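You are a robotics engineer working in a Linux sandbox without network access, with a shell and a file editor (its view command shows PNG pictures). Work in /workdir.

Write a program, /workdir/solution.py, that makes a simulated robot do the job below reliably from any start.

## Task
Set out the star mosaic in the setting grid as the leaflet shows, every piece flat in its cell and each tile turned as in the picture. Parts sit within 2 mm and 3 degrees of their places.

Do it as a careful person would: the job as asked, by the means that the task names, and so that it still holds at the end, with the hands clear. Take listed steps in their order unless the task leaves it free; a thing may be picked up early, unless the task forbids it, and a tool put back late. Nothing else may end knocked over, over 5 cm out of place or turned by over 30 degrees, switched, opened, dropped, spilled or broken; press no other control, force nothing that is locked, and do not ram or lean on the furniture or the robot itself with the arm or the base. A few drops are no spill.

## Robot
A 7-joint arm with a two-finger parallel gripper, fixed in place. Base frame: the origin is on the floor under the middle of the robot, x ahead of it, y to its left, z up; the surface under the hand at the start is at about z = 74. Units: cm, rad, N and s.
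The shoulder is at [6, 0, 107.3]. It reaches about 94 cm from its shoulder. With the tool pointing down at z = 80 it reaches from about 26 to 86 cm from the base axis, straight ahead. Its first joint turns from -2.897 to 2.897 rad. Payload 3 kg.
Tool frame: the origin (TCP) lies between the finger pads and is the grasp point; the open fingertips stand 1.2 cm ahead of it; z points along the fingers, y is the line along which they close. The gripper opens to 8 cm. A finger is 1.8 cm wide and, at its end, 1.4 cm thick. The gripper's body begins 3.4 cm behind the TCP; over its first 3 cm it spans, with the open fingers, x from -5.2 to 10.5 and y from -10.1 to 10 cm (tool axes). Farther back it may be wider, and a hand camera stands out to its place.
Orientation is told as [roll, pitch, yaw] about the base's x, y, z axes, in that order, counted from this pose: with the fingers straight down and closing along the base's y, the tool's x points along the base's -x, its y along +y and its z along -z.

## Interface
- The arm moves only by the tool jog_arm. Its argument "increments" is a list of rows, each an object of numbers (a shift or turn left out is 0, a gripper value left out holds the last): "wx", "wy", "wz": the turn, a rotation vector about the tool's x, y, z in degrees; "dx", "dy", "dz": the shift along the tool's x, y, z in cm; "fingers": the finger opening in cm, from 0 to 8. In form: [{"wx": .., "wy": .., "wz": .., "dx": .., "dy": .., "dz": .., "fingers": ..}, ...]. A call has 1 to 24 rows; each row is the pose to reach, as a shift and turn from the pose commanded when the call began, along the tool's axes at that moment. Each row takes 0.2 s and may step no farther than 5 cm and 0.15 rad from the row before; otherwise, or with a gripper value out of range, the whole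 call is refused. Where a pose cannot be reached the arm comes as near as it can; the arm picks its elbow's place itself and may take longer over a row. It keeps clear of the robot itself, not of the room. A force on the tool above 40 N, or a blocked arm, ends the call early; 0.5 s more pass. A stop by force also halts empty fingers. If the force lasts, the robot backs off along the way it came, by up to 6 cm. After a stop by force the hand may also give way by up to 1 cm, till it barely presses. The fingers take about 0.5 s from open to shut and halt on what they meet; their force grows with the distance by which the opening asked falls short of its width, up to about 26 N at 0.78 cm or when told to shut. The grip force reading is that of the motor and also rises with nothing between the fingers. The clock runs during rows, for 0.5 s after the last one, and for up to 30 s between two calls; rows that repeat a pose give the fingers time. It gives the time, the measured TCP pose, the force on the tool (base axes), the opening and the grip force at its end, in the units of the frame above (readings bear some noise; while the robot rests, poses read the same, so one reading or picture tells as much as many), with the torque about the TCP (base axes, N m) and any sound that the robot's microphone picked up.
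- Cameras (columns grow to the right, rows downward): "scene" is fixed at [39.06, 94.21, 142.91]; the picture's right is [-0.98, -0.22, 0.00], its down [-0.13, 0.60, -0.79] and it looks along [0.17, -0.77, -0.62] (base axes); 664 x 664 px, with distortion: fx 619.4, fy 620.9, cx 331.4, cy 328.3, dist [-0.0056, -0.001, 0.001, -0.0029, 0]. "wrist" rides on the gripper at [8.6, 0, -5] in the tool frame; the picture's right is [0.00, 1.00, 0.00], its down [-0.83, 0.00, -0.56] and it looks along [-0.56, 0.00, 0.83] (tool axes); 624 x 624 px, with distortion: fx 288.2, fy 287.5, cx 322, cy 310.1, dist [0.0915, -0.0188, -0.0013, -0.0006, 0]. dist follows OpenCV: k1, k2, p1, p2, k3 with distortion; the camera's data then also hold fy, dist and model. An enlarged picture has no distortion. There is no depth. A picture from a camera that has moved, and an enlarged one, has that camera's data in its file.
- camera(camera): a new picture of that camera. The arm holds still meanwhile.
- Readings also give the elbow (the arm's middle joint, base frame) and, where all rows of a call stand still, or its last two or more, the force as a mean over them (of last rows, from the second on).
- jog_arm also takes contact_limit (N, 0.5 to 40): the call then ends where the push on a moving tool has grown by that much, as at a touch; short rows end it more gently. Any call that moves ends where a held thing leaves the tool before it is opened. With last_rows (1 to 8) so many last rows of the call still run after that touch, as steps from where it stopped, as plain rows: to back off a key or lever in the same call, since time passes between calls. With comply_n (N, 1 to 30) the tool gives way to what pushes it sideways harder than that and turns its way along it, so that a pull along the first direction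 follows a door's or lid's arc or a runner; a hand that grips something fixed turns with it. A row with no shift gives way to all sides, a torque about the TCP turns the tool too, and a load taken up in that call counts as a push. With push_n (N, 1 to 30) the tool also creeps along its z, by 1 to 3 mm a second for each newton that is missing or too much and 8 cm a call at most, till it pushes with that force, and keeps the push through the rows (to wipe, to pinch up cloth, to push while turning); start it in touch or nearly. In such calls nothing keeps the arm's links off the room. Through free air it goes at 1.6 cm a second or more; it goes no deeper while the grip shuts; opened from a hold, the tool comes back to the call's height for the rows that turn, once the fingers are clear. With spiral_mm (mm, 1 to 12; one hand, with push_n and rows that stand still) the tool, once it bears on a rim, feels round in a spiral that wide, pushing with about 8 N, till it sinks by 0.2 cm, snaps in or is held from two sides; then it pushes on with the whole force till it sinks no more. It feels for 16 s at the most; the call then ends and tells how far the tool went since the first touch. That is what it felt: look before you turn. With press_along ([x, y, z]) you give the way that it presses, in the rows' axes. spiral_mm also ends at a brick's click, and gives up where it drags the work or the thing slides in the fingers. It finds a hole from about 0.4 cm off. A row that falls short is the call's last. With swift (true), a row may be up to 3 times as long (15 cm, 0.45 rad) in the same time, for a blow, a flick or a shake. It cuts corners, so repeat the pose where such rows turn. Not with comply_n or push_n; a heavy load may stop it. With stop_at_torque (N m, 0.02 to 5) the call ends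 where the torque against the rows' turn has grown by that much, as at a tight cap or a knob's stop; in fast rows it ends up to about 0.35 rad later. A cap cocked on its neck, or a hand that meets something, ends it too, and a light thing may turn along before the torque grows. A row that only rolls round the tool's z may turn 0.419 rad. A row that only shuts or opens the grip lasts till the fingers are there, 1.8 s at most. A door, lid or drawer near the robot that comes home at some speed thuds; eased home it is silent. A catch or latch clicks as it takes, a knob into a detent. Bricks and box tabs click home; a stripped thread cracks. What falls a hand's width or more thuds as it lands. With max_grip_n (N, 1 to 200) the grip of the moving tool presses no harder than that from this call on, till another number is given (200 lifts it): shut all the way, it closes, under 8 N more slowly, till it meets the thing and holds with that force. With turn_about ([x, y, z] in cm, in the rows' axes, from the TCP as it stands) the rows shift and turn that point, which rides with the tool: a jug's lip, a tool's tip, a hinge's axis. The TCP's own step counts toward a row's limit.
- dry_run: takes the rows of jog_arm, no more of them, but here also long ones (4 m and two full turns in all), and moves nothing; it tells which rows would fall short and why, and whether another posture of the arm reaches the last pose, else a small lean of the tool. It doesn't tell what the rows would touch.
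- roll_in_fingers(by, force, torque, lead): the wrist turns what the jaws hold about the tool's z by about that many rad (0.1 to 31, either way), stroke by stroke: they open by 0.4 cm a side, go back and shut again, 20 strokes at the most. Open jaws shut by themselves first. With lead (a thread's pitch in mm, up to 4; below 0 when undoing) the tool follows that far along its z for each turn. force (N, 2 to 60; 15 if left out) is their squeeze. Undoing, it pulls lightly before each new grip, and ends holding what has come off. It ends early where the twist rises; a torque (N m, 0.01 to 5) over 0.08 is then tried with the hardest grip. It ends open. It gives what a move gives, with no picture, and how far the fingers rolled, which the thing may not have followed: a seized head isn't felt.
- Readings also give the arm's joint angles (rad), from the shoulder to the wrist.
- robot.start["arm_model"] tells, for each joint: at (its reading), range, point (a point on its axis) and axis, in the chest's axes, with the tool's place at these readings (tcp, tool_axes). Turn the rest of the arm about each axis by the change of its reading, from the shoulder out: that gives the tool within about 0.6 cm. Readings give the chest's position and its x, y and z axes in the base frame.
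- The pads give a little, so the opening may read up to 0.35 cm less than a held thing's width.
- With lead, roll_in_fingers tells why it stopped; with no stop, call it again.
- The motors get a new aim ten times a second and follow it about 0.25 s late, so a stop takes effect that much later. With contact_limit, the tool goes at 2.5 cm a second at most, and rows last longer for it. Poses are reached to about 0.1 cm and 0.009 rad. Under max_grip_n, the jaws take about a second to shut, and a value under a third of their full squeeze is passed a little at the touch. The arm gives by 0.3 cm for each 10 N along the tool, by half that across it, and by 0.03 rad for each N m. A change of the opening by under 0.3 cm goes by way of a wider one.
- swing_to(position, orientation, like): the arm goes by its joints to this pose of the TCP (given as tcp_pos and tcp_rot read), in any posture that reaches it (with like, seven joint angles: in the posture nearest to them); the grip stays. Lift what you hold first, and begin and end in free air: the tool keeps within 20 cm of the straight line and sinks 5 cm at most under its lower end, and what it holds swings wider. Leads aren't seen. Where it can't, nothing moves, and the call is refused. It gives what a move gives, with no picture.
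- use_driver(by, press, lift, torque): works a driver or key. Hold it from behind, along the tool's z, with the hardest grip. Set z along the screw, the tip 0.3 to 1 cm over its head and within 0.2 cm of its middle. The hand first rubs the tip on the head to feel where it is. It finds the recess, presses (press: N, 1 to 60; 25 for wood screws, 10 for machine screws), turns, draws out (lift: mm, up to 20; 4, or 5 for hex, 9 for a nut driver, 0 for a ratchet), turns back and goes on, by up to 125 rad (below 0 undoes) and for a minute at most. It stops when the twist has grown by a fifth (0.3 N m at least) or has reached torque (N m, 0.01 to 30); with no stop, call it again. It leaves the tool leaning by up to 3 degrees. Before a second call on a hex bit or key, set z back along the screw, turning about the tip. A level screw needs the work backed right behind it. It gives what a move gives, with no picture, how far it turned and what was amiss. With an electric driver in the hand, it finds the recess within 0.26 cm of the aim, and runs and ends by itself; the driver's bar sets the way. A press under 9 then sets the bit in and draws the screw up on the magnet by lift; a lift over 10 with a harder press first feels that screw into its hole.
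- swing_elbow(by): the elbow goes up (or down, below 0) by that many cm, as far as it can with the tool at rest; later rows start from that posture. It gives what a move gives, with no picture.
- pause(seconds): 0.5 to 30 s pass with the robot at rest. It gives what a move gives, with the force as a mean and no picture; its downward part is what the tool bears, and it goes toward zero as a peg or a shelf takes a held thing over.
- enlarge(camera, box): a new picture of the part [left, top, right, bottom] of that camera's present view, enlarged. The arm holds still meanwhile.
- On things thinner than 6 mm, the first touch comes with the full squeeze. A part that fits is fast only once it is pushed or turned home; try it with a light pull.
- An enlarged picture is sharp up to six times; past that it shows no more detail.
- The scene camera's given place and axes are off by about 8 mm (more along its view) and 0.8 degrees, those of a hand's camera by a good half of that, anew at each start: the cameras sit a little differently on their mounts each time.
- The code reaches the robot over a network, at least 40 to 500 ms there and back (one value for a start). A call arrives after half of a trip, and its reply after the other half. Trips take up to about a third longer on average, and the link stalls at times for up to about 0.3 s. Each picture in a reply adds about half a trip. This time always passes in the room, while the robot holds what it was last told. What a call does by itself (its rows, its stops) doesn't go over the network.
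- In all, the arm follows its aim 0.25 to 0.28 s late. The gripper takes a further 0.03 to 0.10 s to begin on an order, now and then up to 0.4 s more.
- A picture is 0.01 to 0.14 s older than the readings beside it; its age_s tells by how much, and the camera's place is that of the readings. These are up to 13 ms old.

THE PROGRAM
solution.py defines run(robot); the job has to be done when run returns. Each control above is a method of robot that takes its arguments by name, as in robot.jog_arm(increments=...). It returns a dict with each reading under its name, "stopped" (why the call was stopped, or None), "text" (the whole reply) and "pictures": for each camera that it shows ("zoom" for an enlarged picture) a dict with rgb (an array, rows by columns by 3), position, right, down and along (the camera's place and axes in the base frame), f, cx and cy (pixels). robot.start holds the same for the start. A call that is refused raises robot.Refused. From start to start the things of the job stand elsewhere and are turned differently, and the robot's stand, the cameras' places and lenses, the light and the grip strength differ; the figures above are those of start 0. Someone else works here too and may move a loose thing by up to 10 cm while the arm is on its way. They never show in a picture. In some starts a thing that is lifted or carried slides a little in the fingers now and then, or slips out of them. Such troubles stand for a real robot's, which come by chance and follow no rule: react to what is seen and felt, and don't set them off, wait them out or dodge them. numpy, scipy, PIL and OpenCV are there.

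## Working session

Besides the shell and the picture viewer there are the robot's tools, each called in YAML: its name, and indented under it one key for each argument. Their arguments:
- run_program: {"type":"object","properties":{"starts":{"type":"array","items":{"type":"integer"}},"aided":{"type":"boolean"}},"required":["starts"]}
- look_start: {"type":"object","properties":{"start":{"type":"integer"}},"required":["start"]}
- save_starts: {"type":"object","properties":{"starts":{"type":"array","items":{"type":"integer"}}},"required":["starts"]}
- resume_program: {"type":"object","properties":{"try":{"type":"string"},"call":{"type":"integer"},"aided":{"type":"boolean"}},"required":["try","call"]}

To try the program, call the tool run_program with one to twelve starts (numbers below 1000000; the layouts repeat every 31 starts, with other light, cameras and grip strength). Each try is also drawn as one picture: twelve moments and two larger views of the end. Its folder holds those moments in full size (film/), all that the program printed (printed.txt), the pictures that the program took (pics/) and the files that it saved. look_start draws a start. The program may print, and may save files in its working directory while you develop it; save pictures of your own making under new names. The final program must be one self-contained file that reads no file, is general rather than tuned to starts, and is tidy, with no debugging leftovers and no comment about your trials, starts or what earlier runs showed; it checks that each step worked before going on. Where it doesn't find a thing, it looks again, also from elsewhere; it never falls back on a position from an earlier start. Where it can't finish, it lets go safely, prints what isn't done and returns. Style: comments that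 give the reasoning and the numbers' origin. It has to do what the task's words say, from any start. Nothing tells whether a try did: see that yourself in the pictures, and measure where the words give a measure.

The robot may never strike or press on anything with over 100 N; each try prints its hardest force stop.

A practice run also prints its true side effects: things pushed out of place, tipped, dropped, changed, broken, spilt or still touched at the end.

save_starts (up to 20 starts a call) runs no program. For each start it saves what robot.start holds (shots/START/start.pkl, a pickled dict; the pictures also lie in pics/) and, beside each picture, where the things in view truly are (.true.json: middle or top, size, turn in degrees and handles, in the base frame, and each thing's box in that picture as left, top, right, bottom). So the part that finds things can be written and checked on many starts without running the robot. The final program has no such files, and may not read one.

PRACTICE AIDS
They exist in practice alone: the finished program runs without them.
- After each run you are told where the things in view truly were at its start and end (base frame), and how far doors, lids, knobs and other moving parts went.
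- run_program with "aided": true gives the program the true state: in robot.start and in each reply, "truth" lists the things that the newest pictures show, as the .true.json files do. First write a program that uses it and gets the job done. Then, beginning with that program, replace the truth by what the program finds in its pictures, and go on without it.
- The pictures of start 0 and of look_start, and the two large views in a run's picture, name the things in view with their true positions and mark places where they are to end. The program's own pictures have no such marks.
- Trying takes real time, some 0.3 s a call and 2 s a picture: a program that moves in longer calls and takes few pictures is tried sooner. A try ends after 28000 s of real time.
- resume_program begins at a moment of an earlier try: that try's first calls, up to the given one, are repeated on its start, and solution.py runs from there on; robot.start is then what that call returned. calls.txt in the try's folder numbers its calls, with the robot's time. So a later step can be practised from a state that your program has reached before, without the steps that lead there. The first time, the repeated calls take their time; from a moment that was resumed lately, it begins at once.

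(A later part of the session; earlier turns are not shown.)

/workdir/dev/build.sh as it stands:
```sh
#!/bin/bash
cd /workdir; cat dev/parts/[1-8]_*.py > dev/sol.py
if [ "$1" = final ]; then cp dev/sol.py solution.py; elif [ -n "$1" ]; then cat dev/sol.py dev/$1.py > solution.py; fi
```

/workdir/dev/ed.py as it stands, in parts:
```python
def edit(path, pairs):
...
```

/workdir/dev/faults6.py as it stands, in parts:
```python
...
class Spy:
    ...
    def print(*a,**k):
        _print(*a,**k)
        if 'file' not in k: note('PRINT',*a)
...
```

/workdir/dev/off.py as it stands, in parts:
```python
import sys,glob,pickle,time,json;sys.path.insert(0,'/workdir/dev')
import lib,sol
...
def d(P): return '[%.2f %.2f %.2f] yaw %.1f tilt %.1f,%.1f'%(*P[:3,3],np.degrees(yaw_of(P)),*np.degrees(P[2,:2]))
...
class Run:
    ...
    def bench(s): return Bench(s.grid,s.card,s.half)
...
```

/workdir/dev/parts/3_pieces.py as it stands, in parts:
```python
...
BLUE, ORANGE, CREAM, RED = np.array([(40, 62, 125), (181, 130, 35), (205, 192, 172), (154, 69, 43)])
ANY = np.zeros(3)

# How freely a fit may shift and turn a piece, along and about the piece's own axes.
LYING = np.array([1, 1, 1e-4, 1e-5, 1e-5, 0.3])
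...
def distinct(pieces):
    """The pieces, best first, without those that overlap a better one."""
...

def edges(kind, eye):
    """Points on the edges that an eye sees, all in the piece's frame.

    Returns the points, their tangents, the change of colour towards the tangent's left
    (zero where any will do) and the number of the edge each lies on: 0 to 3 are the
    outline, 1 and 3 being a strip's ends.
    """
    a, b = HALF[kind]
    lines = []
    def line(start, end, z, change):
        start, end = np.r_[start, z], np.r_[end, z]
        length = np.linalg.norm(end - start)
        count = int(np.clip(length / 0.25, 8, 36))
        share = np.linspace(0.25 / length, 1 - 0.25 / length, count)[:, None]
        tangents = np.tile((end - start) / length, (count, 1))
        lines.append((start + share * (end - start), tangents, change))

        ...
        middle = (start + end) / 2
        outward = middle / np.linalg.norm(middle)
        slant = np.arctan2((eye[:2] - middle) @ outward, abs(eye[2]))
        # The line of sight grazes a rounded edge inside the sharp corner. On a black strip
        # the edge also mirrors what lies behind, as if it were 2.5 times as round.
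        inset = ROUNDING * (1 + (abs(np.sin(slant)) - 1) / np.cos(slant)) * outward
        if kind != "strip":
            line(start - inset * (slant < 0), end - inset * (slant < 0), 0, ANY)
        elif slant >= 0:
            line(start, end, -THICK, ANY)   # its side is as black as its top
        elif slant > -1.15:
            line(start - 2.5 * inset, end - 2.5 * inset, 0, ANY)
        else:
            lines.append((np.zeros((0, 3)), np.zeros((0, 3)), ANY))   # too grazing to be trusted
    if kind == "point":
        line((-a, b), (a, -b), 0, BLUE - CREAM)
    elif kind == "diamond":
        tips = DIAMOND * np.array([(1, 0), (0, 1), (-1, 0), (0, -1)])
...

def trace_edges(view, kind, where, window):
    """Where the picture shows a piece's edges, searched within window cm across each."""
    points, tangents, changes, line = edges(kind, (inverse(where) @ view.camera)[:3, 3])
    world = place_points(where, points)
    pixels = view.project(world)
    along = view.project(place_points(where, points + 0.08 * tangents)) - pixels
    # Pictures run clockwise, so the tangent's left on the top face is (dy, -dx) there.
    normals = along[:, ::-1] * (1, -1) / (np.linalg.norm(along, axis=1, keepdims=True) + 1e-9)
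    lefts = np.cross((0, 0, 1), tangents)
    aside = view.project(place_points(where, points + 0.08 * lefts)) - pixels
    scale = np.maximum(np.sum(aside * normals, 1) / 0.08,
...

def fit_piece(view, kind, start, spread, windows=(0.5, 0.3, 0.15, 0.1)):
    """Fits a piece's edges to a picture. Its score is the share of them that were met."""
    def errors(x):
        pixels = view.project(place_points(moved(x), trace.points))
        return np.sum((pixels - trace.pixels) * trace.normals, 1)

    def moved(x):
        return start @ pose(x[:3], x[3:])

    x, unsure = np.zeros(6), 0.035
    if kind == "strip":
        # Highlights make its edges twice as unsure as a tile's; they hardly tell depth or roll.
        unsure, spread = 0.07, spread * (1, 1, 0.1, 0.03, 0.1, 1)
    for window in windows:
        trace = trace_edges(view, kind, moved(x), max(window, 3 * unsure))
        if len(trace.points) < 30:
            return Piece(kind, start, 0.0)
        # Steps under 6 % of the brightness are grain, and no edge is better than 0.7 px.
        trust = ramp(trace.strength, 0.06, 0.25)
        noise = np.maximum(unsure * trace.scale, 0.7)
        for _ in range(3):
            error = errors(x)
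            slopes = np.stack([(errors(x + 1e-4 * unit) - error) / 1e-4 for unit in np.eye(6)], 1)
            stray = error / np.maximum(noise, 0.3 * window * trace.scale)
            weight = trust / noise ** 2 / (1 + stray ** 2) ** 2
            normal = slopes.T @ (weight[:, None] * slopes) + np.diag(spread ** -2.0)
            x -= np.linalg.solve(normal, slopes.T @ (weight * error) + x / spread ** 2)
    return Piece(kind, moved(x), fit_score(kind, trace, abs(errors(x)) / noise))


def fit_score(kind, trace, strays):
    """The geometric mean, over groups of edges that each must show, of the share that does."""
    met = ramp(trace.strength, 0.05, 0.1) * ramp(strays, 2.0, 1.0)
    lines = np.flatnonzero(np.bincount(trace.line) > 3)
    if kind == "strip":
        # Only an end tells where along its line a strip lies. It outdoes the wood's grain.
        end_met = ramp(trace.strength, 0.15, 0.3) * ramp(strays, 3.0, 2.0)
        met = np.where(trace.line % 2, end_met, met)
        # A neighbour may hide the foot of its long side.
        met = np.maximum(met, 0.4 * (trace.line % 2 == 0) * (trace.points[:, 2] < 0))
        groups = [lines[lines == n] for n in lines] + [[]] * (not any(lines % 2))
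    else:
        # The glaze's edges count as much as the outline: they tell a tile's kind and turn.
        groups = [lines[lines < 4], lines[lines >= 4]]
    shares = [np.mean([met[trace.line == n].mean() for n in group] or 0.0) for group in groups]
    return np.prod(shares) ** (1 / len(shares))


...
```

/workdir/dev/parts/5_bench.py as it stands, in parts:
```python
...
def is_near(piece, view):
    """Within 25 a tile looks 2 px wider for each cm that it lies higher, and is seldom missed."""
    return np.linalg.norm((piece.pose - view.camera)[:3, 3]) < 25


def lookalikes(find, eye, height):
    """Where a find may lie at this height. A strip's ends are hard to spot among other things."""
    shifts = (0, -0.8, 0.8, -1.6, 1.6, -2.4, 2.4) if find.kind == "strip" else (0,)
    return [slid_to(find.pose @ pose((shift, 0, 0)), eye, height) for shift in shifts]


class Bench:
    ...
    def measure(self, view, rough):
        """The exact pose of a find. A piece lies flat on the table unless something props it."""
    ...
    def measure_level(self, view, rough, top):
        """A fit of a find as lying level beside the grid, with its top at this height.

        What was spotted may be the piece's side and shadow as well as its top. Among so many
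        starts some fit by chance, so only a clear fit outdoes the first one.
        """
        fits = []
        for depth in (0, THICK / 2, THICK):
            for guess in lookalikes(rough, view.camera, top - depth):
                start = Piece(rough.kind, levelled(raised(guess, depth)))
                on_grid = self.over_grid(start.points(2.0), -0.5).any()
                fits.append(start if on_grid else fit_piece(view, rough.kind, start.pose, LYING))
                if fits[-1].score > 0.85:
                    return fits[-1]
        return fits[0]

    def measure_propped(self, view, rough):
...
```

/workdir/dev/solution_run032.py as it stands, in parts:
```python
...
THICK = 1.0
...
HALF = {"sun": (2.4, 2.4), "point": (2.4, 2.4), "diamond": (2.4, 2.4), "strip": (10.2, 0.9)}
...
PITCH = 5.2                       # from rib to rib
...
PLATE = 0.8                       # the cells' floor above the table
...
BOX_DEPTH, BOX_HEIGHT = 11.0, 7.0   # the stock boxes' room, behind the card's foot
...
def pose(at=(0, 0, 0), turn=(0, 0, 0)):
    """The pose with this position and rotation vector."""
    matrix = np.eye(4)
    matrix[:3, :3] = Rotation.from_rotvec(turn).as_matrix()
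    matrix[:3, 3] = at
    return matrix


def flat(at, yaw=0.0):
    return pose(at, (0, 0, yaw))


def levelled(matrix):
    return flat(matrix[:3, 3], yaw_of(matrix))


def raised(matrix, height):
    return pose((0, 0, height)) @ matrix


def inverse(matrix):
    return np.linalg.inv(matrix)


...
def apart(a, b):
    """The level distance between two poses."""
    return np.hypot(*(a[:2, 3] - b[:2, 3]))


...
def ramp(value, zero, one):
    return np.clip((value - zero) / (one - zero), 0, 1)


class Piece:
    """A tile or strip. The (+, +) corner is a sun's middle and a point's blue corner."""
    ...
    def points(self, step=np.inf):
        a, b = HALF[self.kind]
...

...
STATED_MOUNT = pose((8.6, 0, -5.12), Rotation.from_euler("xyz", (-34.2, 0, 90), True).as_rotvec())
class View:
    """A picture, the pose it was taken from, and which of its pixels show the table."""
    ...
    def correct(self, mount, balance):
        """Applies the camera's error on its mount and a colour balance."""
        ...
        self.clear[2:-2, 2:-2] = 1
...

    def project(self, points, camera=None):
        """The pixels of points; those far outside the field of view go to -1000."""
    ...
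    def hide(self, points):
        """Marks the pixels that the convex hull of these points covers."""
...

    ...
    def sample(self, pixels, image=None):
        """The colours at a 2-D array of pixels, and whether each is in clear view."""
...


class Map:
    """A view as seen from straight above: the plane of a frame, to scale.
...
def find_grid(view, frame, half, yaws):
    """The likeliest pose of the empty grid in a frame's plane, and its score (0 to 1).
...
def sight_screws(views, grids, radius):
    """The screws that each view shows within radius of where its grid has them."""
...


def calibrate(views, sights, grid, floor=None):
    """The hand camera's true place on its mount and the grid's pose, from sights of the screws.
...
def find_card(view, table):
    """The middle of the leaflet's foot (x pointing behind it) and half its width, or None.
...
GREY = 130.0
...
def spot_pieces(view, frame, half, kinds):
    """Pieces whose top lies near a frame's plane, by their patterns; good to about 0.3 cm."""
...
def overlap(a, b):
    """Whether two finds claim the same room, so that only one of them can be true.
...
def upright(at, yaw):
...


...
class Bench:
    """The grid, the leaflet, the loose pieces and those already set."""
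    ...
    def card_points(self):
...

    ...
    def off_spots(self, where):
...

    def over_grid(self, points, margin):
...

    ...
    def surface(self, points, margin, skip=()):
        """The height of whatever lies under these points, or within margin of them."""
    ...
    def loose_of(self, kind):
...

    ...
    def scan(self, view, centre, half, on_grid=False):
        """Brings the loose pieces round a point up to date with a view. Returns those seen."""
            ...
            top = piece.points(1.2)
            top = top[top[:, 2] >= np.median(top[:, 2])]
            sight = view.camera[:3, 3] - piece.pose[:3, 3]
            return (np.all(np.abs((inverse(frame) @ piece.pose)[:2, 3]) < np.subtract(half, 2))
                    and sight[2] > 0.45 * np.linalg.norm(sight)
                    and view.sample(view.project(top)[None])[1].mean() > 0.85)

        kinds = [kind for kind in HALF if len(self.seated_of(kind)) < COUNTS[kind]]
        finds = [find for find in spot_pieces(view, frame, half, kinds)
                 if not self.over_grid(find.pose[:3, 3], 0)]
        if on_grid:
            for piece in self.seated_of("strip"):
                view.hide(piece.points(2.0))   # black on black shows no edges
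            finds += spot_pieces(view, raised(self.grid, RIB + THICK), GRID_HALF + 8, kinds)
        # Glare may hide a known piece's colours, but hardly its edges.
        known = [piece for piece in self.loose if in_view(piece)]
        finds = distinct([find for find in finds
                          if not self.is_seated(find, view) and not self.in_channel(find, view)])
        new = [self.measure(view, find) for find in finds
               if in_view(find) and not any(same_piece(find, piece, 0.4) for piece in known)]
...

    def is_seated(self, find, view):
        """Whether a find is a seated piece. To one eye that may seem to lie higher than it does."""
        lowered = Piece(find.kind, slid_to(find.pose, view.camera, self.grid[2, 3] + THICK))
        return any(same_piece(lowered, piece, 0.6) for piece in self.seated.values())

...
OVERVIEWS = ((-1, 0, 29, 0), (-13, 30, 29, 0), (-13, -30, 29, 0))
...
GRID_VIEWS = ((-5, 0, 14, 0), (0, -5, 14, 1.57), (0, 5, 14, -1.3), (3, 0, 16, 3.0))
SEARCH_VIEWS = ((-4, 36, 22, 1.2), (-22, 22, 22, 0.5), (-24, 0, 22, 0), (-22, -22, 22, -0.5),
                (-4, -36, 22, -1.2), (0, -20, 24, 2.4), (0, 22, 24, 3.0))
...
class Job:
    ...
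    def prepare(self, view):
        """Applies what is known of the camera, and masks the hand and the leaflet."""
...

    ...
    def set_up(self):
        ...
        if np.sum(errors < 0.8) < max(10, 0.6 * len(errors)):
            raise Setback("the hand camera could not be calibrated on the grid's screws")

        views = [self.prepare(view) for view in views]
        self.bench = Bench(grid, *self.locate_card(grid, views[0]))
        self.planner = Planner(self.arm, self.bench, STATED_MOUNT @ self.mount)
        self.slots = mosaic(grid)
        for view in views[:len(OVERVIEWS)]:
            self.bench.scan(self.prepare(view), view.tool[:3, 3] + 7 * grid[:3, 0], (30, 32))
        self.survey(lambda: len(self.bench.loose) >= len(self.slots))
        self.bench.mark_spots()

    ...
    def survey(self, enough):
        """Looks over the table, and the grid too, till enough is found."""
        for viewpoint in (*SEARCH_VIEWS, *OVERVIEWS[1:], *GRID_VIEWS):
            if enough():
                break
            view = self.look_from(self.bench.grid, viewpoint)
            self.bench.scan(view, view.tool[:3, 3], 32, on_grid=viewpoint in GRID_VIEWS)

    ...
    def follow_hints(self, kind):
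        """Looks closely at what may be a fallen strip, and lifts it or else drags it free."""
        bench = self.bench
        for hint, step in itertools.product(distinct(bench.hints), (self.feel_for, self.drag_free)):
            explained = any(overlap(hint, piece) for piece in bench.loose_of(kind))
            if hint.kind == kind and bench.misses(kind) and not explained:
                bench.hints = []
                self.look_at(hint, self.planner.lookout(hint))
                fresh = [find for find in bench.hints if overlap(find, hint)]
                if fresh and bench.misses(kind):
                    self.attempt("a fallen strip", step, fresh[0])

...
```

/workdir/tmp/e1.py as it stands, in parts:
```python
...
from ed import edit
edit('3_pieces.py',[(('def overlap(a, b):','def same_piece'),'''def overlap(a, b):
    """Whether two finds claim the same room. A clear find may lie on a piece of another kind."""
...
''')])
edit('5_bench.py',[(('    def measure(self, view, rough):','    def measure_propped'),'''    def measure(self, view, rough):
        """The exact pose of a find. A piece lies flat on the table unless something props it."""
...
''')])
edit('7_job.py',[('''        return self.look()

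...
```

View /workdir/tmp/a.png

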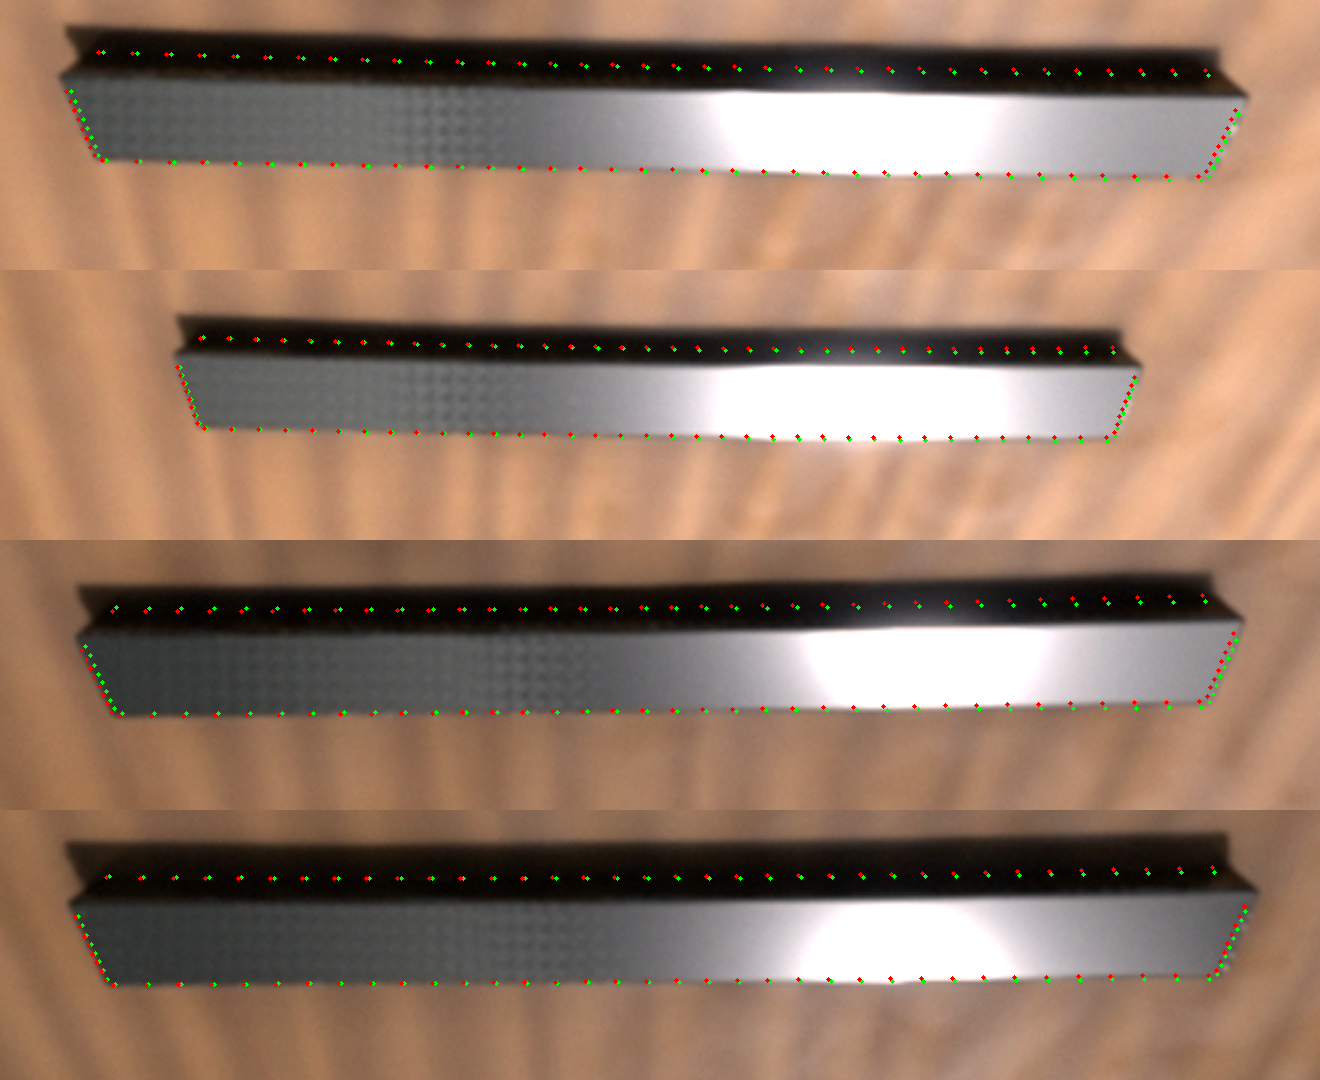

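```bash
cd /workdir && cp -r dev/parts dev/parts_v10 && cp dev/sol.py tmp/sol_v10.py && cat dev/ed.py && python - <<'E'
import sys
sys.path.insert(0,'/workdir/dev'); from ed import edit
edit('5_bench.py',[("""        finds = [find for find in spot_pieces(view, frame, half, kinds)
                 if not self.over_grid(find.pose[:3, 3], 0)]
""","""        finds = [find for find in spot_pieces(view, frame, half, kinds)
                 if not self.over_grid(find.pose[:3, 3], 0)
                 and (inverse(self.card) @ find.pose)[0, 3] < BOX_DEPTH]
"""),
("""    def is_seated(self, find, view):
""","""    def scan_table(self, view, on_grid=False):
        \"\"\"Scans a view from high up, so far ahead that the room beside the leaflet is covered.\"\"\"
        self.scan(view, view.tool[:3, 3] + 7 * self.grid[:3, 0], (38, 32), on_grid)

    def is_seated(self, find, view):
""")])
edit('7_job.py',[("self.bench.scan(self.prepare(view), view.tool[:3, 3] + 7 * grid[:3, 0], (30, 32))","self.bench.scan_table(self.prepare(view))"),
("self.bench.scan(view, view.tool[:3, 3], 32, on_grid=viewpoint in GRID_VIEWS)","self.bench.scan_table(view, on_grid=viewpoint in GRID_VIEWS)")])
E
dev/build.sh; cmp solution.py dev/solution_run032.py
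cat > tmp/cache31.py <<'E'
import sys,os;sys.path.insert(0,'/workdir/dev')
from off import *
def load(dname):
    files=sorted(glob.glob(dname+'/pics/*wrist.png'),key=lambda f:int(f.split('/')[-1].split('_')[0]))
    c='/workdir/tmp/cal_'+dname.split('/')[-1]+'.pkl'
    if not os.path.exists(c):
        views=[View(lib.load(f),8.0) for f in files[2:12]]
        grid=flat((55.3,-41.2,74.8),-np.pi/4) if int(dname.split('start')[-1])%31==9 else flat((68.2,10.05,74.8))
        grey=np.median(Map(views[0],grid,2*PITCH,2).rgb,(0,1));bal=GREY/grey
        grids=[raised(max((find_grid(v,raised(grid,h),20,np.radians([-1,0,1])) for h in np.arange(-1.2,1.3,.6)),key=lambda f:f[0])[1],-.3) for v in views[:6]]
        mount,g,e=calibrate(views[:6],sight_screws(views[:6],grids,0.7),grid,74.8)
        for v in views:v.correct(mount,bal)
        mount,g,e=calibrate(views,sight_screws(views,[g]*len(views),0.4),g,74.8)
        for f in [files[2]]+files[12:15]:
            v=View(lib.load(f),8.0);v.correct(mount,bal)
            card=find_card(v,raised(g,0.2-PLATE))
            if card: break
        pickle.dump((mount,bal,g,raised(card[0],-0.2),card[1]),open(c,'wb'))
    mount,bal,g,card,half=pickle.load(open(c,'rb'))
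    def view(f,S=sol):
        v=S.View(lib.load(f),8.0);v.correct(mount,bal);v.hide(Bench(g,card,half).card_points());return v
    return files,(g,card,half),view
E
cat > tmp/win.py <<'E'
import sys;sys.path.insert(0,'/workdir/tmp')
from cache31 import *
import sol_v10 as old
for dname in sorted(glob.glob('/workdir/runs/03[234]_*'))[int(sys.argv[1])::2]:
    files,args,view=load(dname)
    b,o=Bench(*args),old.Bench(*args)
    t=time.process_time()
    for f in files[2:5]: b.scan_table(view(f))
    t1=time.process_time()
    for f in files[2:5]:
        v=view(f,old);o.scan(v,v.tool[:3,3]+7*o.grid[:3,0],(30,32))
    t2=time.process_time()
    print(dname.split('_')[-1],'new',[len(b.loose_of(k)) for k in HALF],len(b.hints),'%.1fs'%(t1-t),'old',[len(o.loose_of(k)) for k in HALF],len(o.hints),'%.1fs'%(t2-t1),'card x %.1f'%(inverse(b.grid)@b.card)[0,3],flush=True)
    if dname.endswith('200'):
        for f in files[12:25]:
            b.scan_table(view(f));print('    survey',[len(b.loose_of(k)) for k in HALF],[d(h.pose)[:22] for h in b.hints])
E
(python tmp/win.py 0 > tmp/w0.txt 2>&1 & python tmp/win.py 1 > tmp/w1.txt 2>&1; wait); cat tmp/w0.txt tmp/w1.txt
```

```text
def edit(path, pairs):
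    path='/workdir/dev/parts/'+path if '/' not in path else path
    s=open(path).read()
    for a,b in pairs:
        if isinstance(a,tuple):
            i=s.index(a[0]);j=s.index(a[1],i) if a[1] else len(s)
            s=s[:i]+b+s[j:]
        else:
            assert s.count(a)==1,(path,a,s.count(a))
            s=s.replace(a,b)
    open(path,'w').write(s)
start20 new [4, 8, 3, 4] 0 2.5s old [4, 8, 3, 4] 0 2.1s card x 19.9
start22 new [4, 8, 4, 4] 0 2.9s old [4, 8, 4, 4] 0 2.7s card x 23.3
start24 new [4, 8, 3, 4] 0 2.9s old [4, 8, 3, 4] 0 2.5s card x 18.7
start26 new [4, 8, 4, 4] 0 3.0s old [4, 8, 4, 4] 0 2.6s card x 20.5
start28 new [4, 8, 4, 4] 0 2.5s old [4, 8, 4, 4] 0 2.1s card x 20.5
start30 new [4, 8, 4, 4] 0 2.9s old [4, 8, 4, 4] 0 2.4s card x 20.4
start187 new [4, 8, 4, 4] 0 2.9s old [4, 8, 4, 4] 0 2.5s card x 19.3
start189 new [4, 8, 4, 4] 0 3.2s old [4, 8, 4, 4] 0 2.9s card x 18.9
start191 new [4, 8, 4, 4] 0 2.4s old [4, 8, 4, 4] 0 2.0s card x 20.9
start193 new [4, 8, 4, 4] 0 2.6s old [4, 8, 4, 4] 0 2.1s card x 20.3
start195 new [3, 7, 4, 4] 0 2.3s old [3, 7, 4, 4] 0 1.9s card x 21.8
start197 new [4, 8, 4, 4] 1 2.9s old [4, 8, 4, 4] 1 2.5s card x 21.4
start199 new [4, 8, 4, 4] 0 2.5s old [4, 8, 4, 4] 0 2.1s card x 18.7
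start201 new [4, 8, 4, 4] 0 2.3s old [4, 8, 4, 4] 0 2.0s card x 21.7
start203 new [3, 8, 4, 4] 0 3.1s old [3, 8, 4, 4] 0 2.7s card x 18.9
start205 new [4, 8, 4, 4] 0 2.3s old [4, 8, 4, 4] 0 1.9s card x 20.0
start21 new [3, 8, 4, 4] 0 2.5s old [3, 8, 4, 4] 0 2.2s card x 20.3
start23 new [4, 7, 4, 4] 0 2.8s old [4, 7, 4, 4] 0 2.6s card x 21.1
start25 new [4, 8, 4, 4] 0 3.1s old [4, 8, 4, 4] 0 2.7s card x 22.2
start27 new [3, 8, 3, 4] 0 3.3s old [3, 8, 3, 4] 0 2.7s card x 21.0
start29 new [4, 8, 4, 4] 0 2.6s old [4, 8, 4, 4] 0 2.2s card x 20.9
start186 new [4, 8, 4, 4] 0 2.8s old [4, 8, 4, 4] 0 2.3s card x 20.3
start188 new [3, 8, 4, 4] 0 2.5s old [3, 8, 4, 4] 0 2.1s card x 22.2
start190 new [4, 8, 4, 4] 0 2.7s old [4, 8, 4, 4] 0 2.2s card x 20.8
start192 new [4, 7, 4, 4] 0 2.6s old [4, 7, 4, 4] 0 2.1s card x 18.8
start194 new [3, 8, 4, 4] 0 2.8s old [3, 8, 4, 4] 0 2.3s card x 18.4
start196 new [4, 8, 4, 4] 0 2.5s old [4, 8, 4, 4] 0 2.0s card x 22.2
start198 new [3, 8, 4, 4] 0 2.4s old [3, 8, 4, 4] 0 2.0s card x 20.3
start200 new [4, 8, 4, 4] 0 2.2s old [3, 8, 4, 4] 0 1.8s card x 19.0
    survey [4, 8, 4, 4] ['[69.15 74.30 75.40] ya', '[87.87 75.79 75.40] ya', '[69.39 76.27 75.40] ya']
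    survey [4, 8, 4, 4] ['[69.15 74.30 75.40] ya', '[87.87 75.79 75.40] ya', '[69.39 76.27 75.40] ya']
    survey [4, 8, 4, 4] ['[69.15 74.30 75.40] ya', '[87.87 75.79 75.40] ya', '[69.39 76.27 75.40] ya']
    survey [4, 8, 4, 4] ['[69.15 74.30 75.40] ya', '[87.87 75.79 75.40] ya', '[69.39 76.27 75.40] ya']
    survey [4, 8, 4, 4] ['[69.15 74.30 75.40] ya', '[87.87 75.79 75.40] ya', '[69.39 76.27 75.40] ya']
    survey [4, 8, 4, 4] ['[69.15 74.30 75.40] ya', '[87.87 75.79 75.40] ya', '[69.39 76.27 75.40] ya', '[62.60 -26.26 75.40] y']
    survey [4, 8, 4, 4] ['[69.15 74.30 75.40] ya', '[87.87 75.79 75.40] ya', '[69.39 76.27 75.40] ya', '[62.60 -26.26 75.40] y']
    survey [4, 8, 4, 4] ['[69.15 74.30 75.40] ya', '[87.87 75.79 75.40] ya', '[69.39 76.27 75.40] ya', '[62.60 -26.26 75.40] y']
    survey [4, 8, 4, 4] ['[69.15 74.30 75.40] ya', '[87.87 75.79 75.40] ya', '[69.39 76.27 75.40] ya', '[62.60 -26.26 75.40] y']
    survey [4, 8, 4, 4] ['[69.15 74.30 75.40] ya', '[87.87 75.79 75.40] ya', '[69.39 76.27 75.40] ya', '[62.60 -26.26 75.40] y']
    survey [4, 8, 4, 4] ['[69.15 74.30 75.40] ya', '[87.87 75.79 75.40] ya', '[69.39 76.27 75.40] ya', '[62.60 -26.26 75.40] y']
    survey [4, 8, 4, 4] ['[69.15 74.30 75.40] ya', '[87.87 75.79 75.40] ya', '[69.39 76.27 75.40] ya', '[62.60 -26.26 75.40] y']
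    survey [4, 8, 4, 4] ['[69.15 74.30 75.40] ya', '[87.87 75.79 75.40] ya', '[69.39 76.27 75.40] ya', '[62.60 -26.26 75.40] y']
start202 new [4, 8, 4, 3] 1 2.6s old [4, 8, 4, 3] 1 2.2s card x 22.1
start204 new [4, 7, 3, 4] 0 2.5s old [4, 7, 3, 4] 0 2.0s card x 20.9
```

```bash
cd /workdir && cat > tmp/cover.py <<'E'
import sys;sys.path.insert(0,'/workdir/tmp')
from cache31 import *
files,args,view=load('/workdir/runs/034_start200')
b=Bench(*args);pic=lib.load(files[2])
def vw(vp):
    cam=b.grid@upright(vp[:3],vp[3])@STATED_MOUNT
    p=dict(pic,position=cam[:3,3],right=cam[:3,0],down=cam[:3,1],along=cam[:3,2])
    v=View(p,8.0);v.hide(b.card_points());return v
views=[vw(vp) for vp in (*OVERVIEWS,*SEARCH_VIEWS,*GRID_VIEWS)]
def n(piece):
    c=0
    for v in views:
        top=piece.points(1.2);top=top[top[:,2]>=np.median(top[:,2])]
        s=v.camera[:3,3]-piece.pose[:3,3]
        c+=bool(np.all(abs(piece.pose[:2,3]-v.tool[:2,3]-(7,0))<(36,30)) and s[2]>0.45*np.linalg.norm(s) and v.sample(v.project(top)[None])[1].mean()>0.85)
    return c
ys=range(70,-52,-2)
for kind in ('sun','strip'):
    print(kind,'y from 70 to -50')
    for x in range(98,30,-3):
        print('%3d '%x+''.join(' ' if np.hypot(x-6,y)>97 else '#' if b.surface(np.array([x,y,0.]),0)>b.table else '%x'%n(Piece(kind,flat((x,y,75.)))) for y in ys))
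E
python tmp/cover.py
```

```text
sun y from 70 to -50
 98                     ####################11111111122          
 95                 11######################112222122222221      
 92              22210######################012222222222221000   
 89           22233340######################022334333222222000001
 86         23333333440000000000000000000000122344333333222211111
 83       2333333333444122223345556655555554423444333333332222222
 80     23333444444456663235#############654456544333333333322222
 77   2223334444444455666567#############744566654333333333332222
 74  22223344444444455578679#############965776555333333333332222
 71 122223444444444455577789#############977675556443333333332222
 68 122224444444444466667779#############977656566444433333322222
 65 122223444444444467776889#############988667665444443333222222
 62 122223344444444467677788#############876655665444443332222222
 59 122223344444444466676678#############876665655444443332222222
 56 122223344444444465455555#############866665455444433332222222
 53 1222244444444444644444445578886888755545555445444433333332221
 50 1122244444444444344444455577775777655555655544444433333332221
 47 1112233334444443334444456677764556544555455533444333333332211
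 44 1111233333444433333444566676544455644444444333444333333332111
 41 1111011111222222222233333332223333433333332222222111222221111
 38 0000001111111111111122221111111111111222211111111111111100000
 35 0000000001111111111111111111111111111111111111111111100000000
 32 0000000000011111110000000000000000000000000111111110000000000
strip y from 70 to -50
 98                     ####################11111111111          
 95                 11######################111111111122222      
 92              21111######################111111112222222100   
 89           22233222######################112333233222222100000
 86         23333333320000000000000000000000123333333333222100000
 83       2333333333430000000000000000000000223334333333332200011
 80     13333333333344000000#############003323444333333333321112
 77   2223333333333344432224#############544444444333333333332222
 74  22223333444444455565445#############764575544333333333332222
 71 122223334444444455564677#############775565554333333333322222
 68 122222444444444445556789#############885445555433333333222222
 65 122223444444444455466589#############885444555444333333222222
 62 122223444444444456555457#############865544555444433333222222
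 59 122223444444444454444445#############445544455444443333222222
 56 112223444444444454444445#############445554455444443333222221
 53 1122223344444444344444455577766566544444555444444433333222211
 50 1112223344444443334444455577554556644444455433444433333222111
 47 1111121112222222222333344454334445533333333222222212222221111
 44 0000011112222222222233444333333444423333332222222111111110001
 41 0000000012222222222223222222222233322112222222222111110000000
 38 0000000000111111111000000000000000000000001111111111000000000
 35 0000000000000111000000000000000000000000000001111000000000000
 32 0000000000000000000000000000000000000000000000000000000000000
```

```bash
cd /workdir && python - <<'E'
import sys
sys.path.insert(0,'/workdir/dev'); from ed import edit
edit('3_pieces.py',[
("ANY = np.zeros(3)\n","ANY, LIGHTER = np.zeros(3), np.ones(3)\n"),
("def edges(kind, eye):","def edges(kind, eye, backlit=False):"),
("""        elif slant >= 0:
            line(start, end, -THICK, ANY)""","""        elif slant >= 0 and backlit:
            line(start, end, 0, LIGHTER)    # its top shines, and its foot is lost in its shadow
        elif slant >= 0:
            line(start, end, -THICK, ANY)"""),
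("def trace_edges(view, kind, where, window):","def trace_edges(view, kind, where, window, backlit):"),
("edges(kind, (inverse(where) @ view.camera)[:3, 3])","edges(kind, (inverse(where) @ view.camera)[:3, 3], backlit)"),
("windows=(0.5, 0.3, 0.15, 0.1)):","windows=(0.5, 0.3, 0.15, 0.1), backlit=False):"),
("max(window, 3 * unsure))","max(window, 3 * unsure), backlit)"),
("abs(errors(x)) / noise))","abs(errors(x)) / noise, backlit))"),
("def fit_score(kind, trace, strays):","def fit_score(kind, trace, strays, backlit):"),
("""        # Only an end tells where along its line a strip lies. It outdoes the wood's grain.
        end_met = ramp(trace.strength, 0.15, 0.3) * ramp(strays, 3.0, 2.0)
""","""        # Only an end tells where along its line a strip lies. It outdoes the wood's grain,
        # though a shining top has half the contrast of a black one.
        end_met = ramp(trace.strength * (1 + backlit), 0.15, 0.3) * ramp(strays, 3.0, 2.0)
""")])
edit('5_bench.py',[("""        fits = []
        for depth in (0, THICK / 2, THICK):
            for guess in lookalikes(rough, view.camera, top - depth):
                start = Piece(rough.kind, levelled(raised(guess, depth)))
                on_grid = self.over_grid(start.points(2.0), -0.5).any()
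                fits.append(start if on_grid else fit_piece(view, rough.kind, start.pose, LYING))
                if fits[-1].score > 0.85:
                    return fits[-1]
        return fits[0]
""","""        fits, kind = [], rough.kind
        lightings = (False, True) if kind == "strip" and is_near(rough, view) else (False,)
        for backlit, depth in itertools.product(lightings, (0, THICK / 2, THICK)):
            for guess in lookalikes(rough, view.camera, top - depth):
                fit = Piece(kind, levelled(raised(guess, depth)))
                if not self.over_grid(fit.points(2.0), -0.5).any():
                    fit = fit_piece(view, kind, fit.pose, LYING, backlit=backlit)
                if fit.score > 0.85:
                    return fit
                fits.append(fit)
        return fits[0]
""")])
E
dev/build.sh
cat > tmp/gl.py <<'E'
import sys;sys.path.insert(0,'/workdir/tmp')
from cache31 import *
import sol_v10 as old
n=0
for dname in sorted(glob.glob('/workdir/runs/03[234]_*'))[int(sys.argv[1])::2]:
    files,args,view=load(dname)
    b,o=Bench(*args),old.Bench(*args)
    for i,f in enumerate(files):
        if i<12: continue
        v=view(f)
        if not 82.8<v.tool[2,3]<93 or b.over_grid(v.tool[:3,3],2): continue
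        finds=[p for p in distinct(spot_pieces(v,flat((*v.tool[:2,3],75.0)),16,['strip'])) if apart(p.pose,v.tool)<6]
        for p in finds[:1]:
            m=b.measure(v,p);mo=o.measure(view(f,old),old.Piece('strip',p.pose));n+=1
            if mo.score<0.85 or abs(m.score-mo.score)>.001:
                print(dname.split('_')[-1],i,'z %.0f'%v.tool[2,3],'old',d(mo.pose)[:31],'%.2f'%mo.score,'new',d(m.pose)[:31],'%.2f'%m.score,flush=True)
print(n,'looks')
E
(python tmp/gl.py 0 > tmp/w0.txt 2>&1 & python tmp/gl.py 1 > tmp/w1.txt 2>&1; wait); cat tmp/w0.txt tmp/w1.txt
```

```text
start20 74 z 84 old [58.35 -34.06 75.00] yaw 169.0  0.64 new [58.35 -34.06 75.00] yaw 169.0  0.97
start20 78 z 83 old [66.61 47.17 75.00] yaw 170.8 t 0.75 new [66.61 47.14 75.00] yaw 170.8 t 0.99
start22 74 z 84 old [61.46 45.00 75.00] yaw 178.1 t 0.54 new [61.46 45.00 75.00] yaw 178.1 t 0.54
start22 81 z 83 old [62.12 52.21 75.00] yaw 15.4 ti 0.56 new [62.07 52.37 75.00] yaw 13.6 ti 0.99
start24 67 z 83 old [70.82 -25.39 75.00] yaw 172.6  0.50 new [70.85 -25.12 75.00] yaw 170.7  0.95
start24 73 z 88 old [65.63 56.37 75.00] yaw 169.8 t 0.76 new [65.63 56.37 75.00] yaw 169.8 t 0.76
start26 72 z 83 old [66.87 -36.11 75.00] yaw 166.7  0.57 new [66.87 -36.13 75.00] yaw 166.8  0.93
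start26 77 z 83 old [60.53 53.55 75.00] yaw 176.9 t 0.83 new [60.53 53.54 75.00] yaw 176.9 t 0.98
start26 81 z 83 old [66.18 46.63 75.00] yaw 0.6 til 0.57 new [66.18 46.78 75.00] yaw -1.1 ti 1.00
start30 87 z 83 old [67.90 44.33 75.00] yaw -0.0 ti 0.59 new [67.90 44.33 75.00] yaw -0.0 ti 0.59
start189 65 z 84 old [68.07 -24.77 75.00] yaw 2.6 ti 0.50 new [68.06 -24.47 75.00] yaw 0.4 ti 0.95
start189 68 z 84 old [58.69 52.23 75.00] yaw 6.1 til 0.34 new [58.65 52.64 75.00] yaw 6.3 til 0.97
start189 69 z 84 old [69.92 43.83 75.00] yaw 4.7 til 0.43 new [69.89 44.15 75.00] yaw 2.6 til 0.99
start189 70 z 88 old [69.90 43.91 75.00] yaw 4.5 til 0.57 new [69.87 44.14 75.00] yaw 2.5 til 0.98
start189 73 z 83 old [61.80 -35.64 75.00] yaw 164.8  0.59 new [61.85 -35.36 75.00] yaw 162.7  0.98
start189 76 z 84 old [58.73 52.23 75.00] yaw 6.1 til 0.34 new [58.69 52.64 75.00] yaw 6.3 til 0.95
start189 77 z 87 old [58.70 52.31 75.00] yaw 8.3 til 0.41 new [58.66 52.63 75.00] yaw 6.2 til 0.99
start189 78 z 84 old [58.66 52.48 75.00] yaw 7.8 til 0.67 new [58.64 52.64 75.00] yaw 6.2 til 0.96
start189 79 z 84 old [58.68 52.47 75.00] yaw 7.7 til 0.39 new [58.66 52.66 75.00] yaw 6.2 til 0.96
start189 80 z 87 old [58.71 52.27 75.00] yaw 6.2 til 0.30 new [58.67 52.66 75.00] yaw 6.2 til 0.98
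start189 81 z 84 old [58.72 52.24 75.00] yaw 6.1 til 0.36 new [58.51 52.63 75.00] yaw 6.4 til 0.86
start189 82 z 84 old [58.70 52.45 75.00] yaw 7.6 til 0.39 new [58.70 52.45 75.00] yaw 7.6 til 0.39
start189 83 z 83 old [53.26 47.62 75.00] yaw 6.8 til 0.33 new [53.21 48.04 75.00] yaw 6.8 til 0.99
start191 71 z 84 old [58.44 -34.88 75.00] yaw 167.7  0.44 new [58.51 -34.57 75.00] yaw 165.4  0.99
start193 76 z 86 old [63.36 55.55 75.00] yaw 147.6 t 0.83 new [63.34 55.53 75.00] yaw 147.7 t 0.95
start193 77 z 83 old [60.76 54.08 75.00] yaw 145.8 t 0.84 new [60.75 54.07 75.00] yaw 145.8 t 0.89
start195 74 z 83 old [28.09 -73.67 75.00] yaw 119.8  0.51 new [28.37 -73.49 75.00] yaw 117.7  1.00
start199 65 z 84 old [72.04 -26.21 75.00] yaw 178.8  0.36 new [72.04 -26.21 75.00] yaw 178.8  0.36
start203 67 z 84 old [66.86 -26.15 75.00] yaw 179.3  0.49 new [66.86 -25.87 75.00] yaw 176.9  0.96
start203 70 z 83 old [65.44 44.27 75.00] yaw 174.2 t 0.51 new [65.48 44.66 75.00] yaw 174.4 t 1.00
start203 73 z 83 old [59.15 50.88 75.00] yaw 175.2 t 0.64 new [59.15 51.01 75.00] yaw 173.9 t 0.99
start203 77 z 83 old [73.37 -36.88 75.00] yaw 14.9 t 0.74 new [73.37 -36.88 75.00] yaw 14.9 t 0.74
start205 70 z 84 old [63.93 -35.97 75.00] yaw 164.5  0.57 new [63.98 -35.73 75.00] yaw 162.6  1.00
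86 looks
start21 72 z 84 old [66.55 -34.60 75.00] yaw 176.4  0.80 new [66.55 -34.64 75.00] yaw 176.5  0.91
start25 73 z 83 old [58.93 55.02 75.00] yaw 173.5 t 0.65 new [58.93 55.21 75.00] yaw 172.1 t 1.00
start29 77 z 83 old [58.53 56.22 75.00] yaw 163.9 t 0.78 new [58.53 56.22 75.00] yaw 163.9 t 0.78
start186 69 z 85 old [71.57 43.92 75.00] yaw 6.8 til 0.57 new [71.53 44.20 75.00] yaw 5.1 til 0.95
start190 67 z 84 old [60.97 -27.54 75.00] yaw 176.6  0.64 new [60.97 -27.54 75.00] yaw 176.6  0.64
start190 73 z 84 old [59.31 -33.97 75.00] yaw 175.4  0.32 new [59.36 -33.50 75.00] yaw 174.2  0.99
start190 77 z 84 old [62.59 51.63 75.00] yaw 177.4 t 0.65 new [62.59 51.63 75.00] yaw 177.4 t 0.87
start196 76 z 84 old [70.03 -35.72 75.00] yaw 167.2  0.84 new [70.02 -35.75 75.00] yaw 167.2  0.98
start198 73 z 83 old [66.25 -26.75 75.00] yaw 172.9  0.69 new [66.25 -26.74 75.00] yaw 172.9  0.93
start202 72 z 83 old [68.28 44.95 75.00] yaw 1.8 til 0.61 new [68.27 45.21 75.00] yaw 0.1 til 0.96
start202 78 z 85 old [66.37 50.90 75.00] yaw 170.0 t 0.66 new [66.42 51.27 75.00] yaw 170.2 t 1.00
start204 72 z 84 old [71.90 -35.54 75.00] yaw 157.0  0.82 new [71.89 -35.62 75.00] yaw 157.0  0.92
start204 75 z 90 old [76.59 44.78 75.00] yaw 7.6 til 0.68 new [76.60 44.71 75.00] yaw 8.0 til 0.93
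71 looks
```

```bash
cd /workdir && python - <<'E'
import sys
sys.path.insert(0,'/workdir/dev'); from ed import edit
edit('7_job.py',[("""            explained = any(overlap(hint, piece) for piece in bench.loose_of(kind))
""","""            # Nothing is moved by more than 10, so a band farther out is the table's edge.
            explained = (bench.off_spots(hint.pose) > 12
                         or any(overlap(hint, piece) for piece in bench.loose_of(kind)))
""")])
E
dev/build.sh final; awk 'length>100' solution.py; python -c "import solution"; diff dev/solution_run032.py solution.py | grep '^>'
```

```text
> ANY, LIGHTER = np.zeros(3), np.ones(3)
> def edges(kind, eye, backlit=False):
>         elif slant >= 0 and backlit:
>             line(start, end, 0, LIGHTER)    # its top shines, and its foot is lost in its shadow
> def trace_edges(view, kind, where, window, backlit):
>     points, tangents, changes, line = edges(kind, (inverse(where) @ view.camera)[:3, 3], backlit)
> def fit_piece(view, kind, start, spread, windows=(0.5, 0.3, 0.15, 0.1), backlit=False):
>         trace = trace_edges(view, kind, moved(x), max(window, 3 * unsure), backlit)
>     return Piece(kind, moved(x), fit_score(kind, trace, abs(errors(x)) / noise, backlit))
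> def fit_score(kind, trace, strays, backlit):
>         # Only an end tells where along its line a strip lies. It outdoes the wood's grain,
>         # though a shining top has half the contrast of a black one.
>         end_met = ramp(trace.strength * (1 + backlit), 0.15, 0.3) * ramp(strays, 3.0, 2.0)
>         fits, kind = [], rough.kind
>         lightings = (False, True) if kind == "strip" and is_near(rough, view) else (False,)
>         for backlit, depth in itertools.product(lightings, (0, THICK / 2, THICK)):
>                 fit = Piece(kind, levelled(raised(guess, depth)))
>                 if not self.over_grid(fit.points(2.0), -0.5).any():
>                     fit = fit_piece(view, kind, fit.pose, LYING, backlit=backlit)
>                 if fit.score > 0.85:
>                     return fit
>                 fits.append(fit)
>                  if not self.over_grid(find.pose[:3, 3], 0)
>                  and (inverse(self.card) @ find.pose)[0, 3] < BOX_DEPTH]
>     def scan_table(self, view, on_grid=False):
>         """Scans a view from high up, so far ahead that the room beside the leaflet is covered."""
>         self.scan(view, view.tool[:3, 3] + 7 * self.grid[:3, 0], (38, 32), on_grid)
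> 
>             self.bench.scan_table(self.prepare(view))
>             self.bench.scan_table(view, on_grid=viewpoint in GRID_VIEWS)
>             # Nothing is moved by more than 10, so a band farther out is the table's edge.
>             explained = (bench.off_spots(hint.pose) > 12
>                          or any(overlap(hint, piece) for piece in bench.loose_of(kind)))
```

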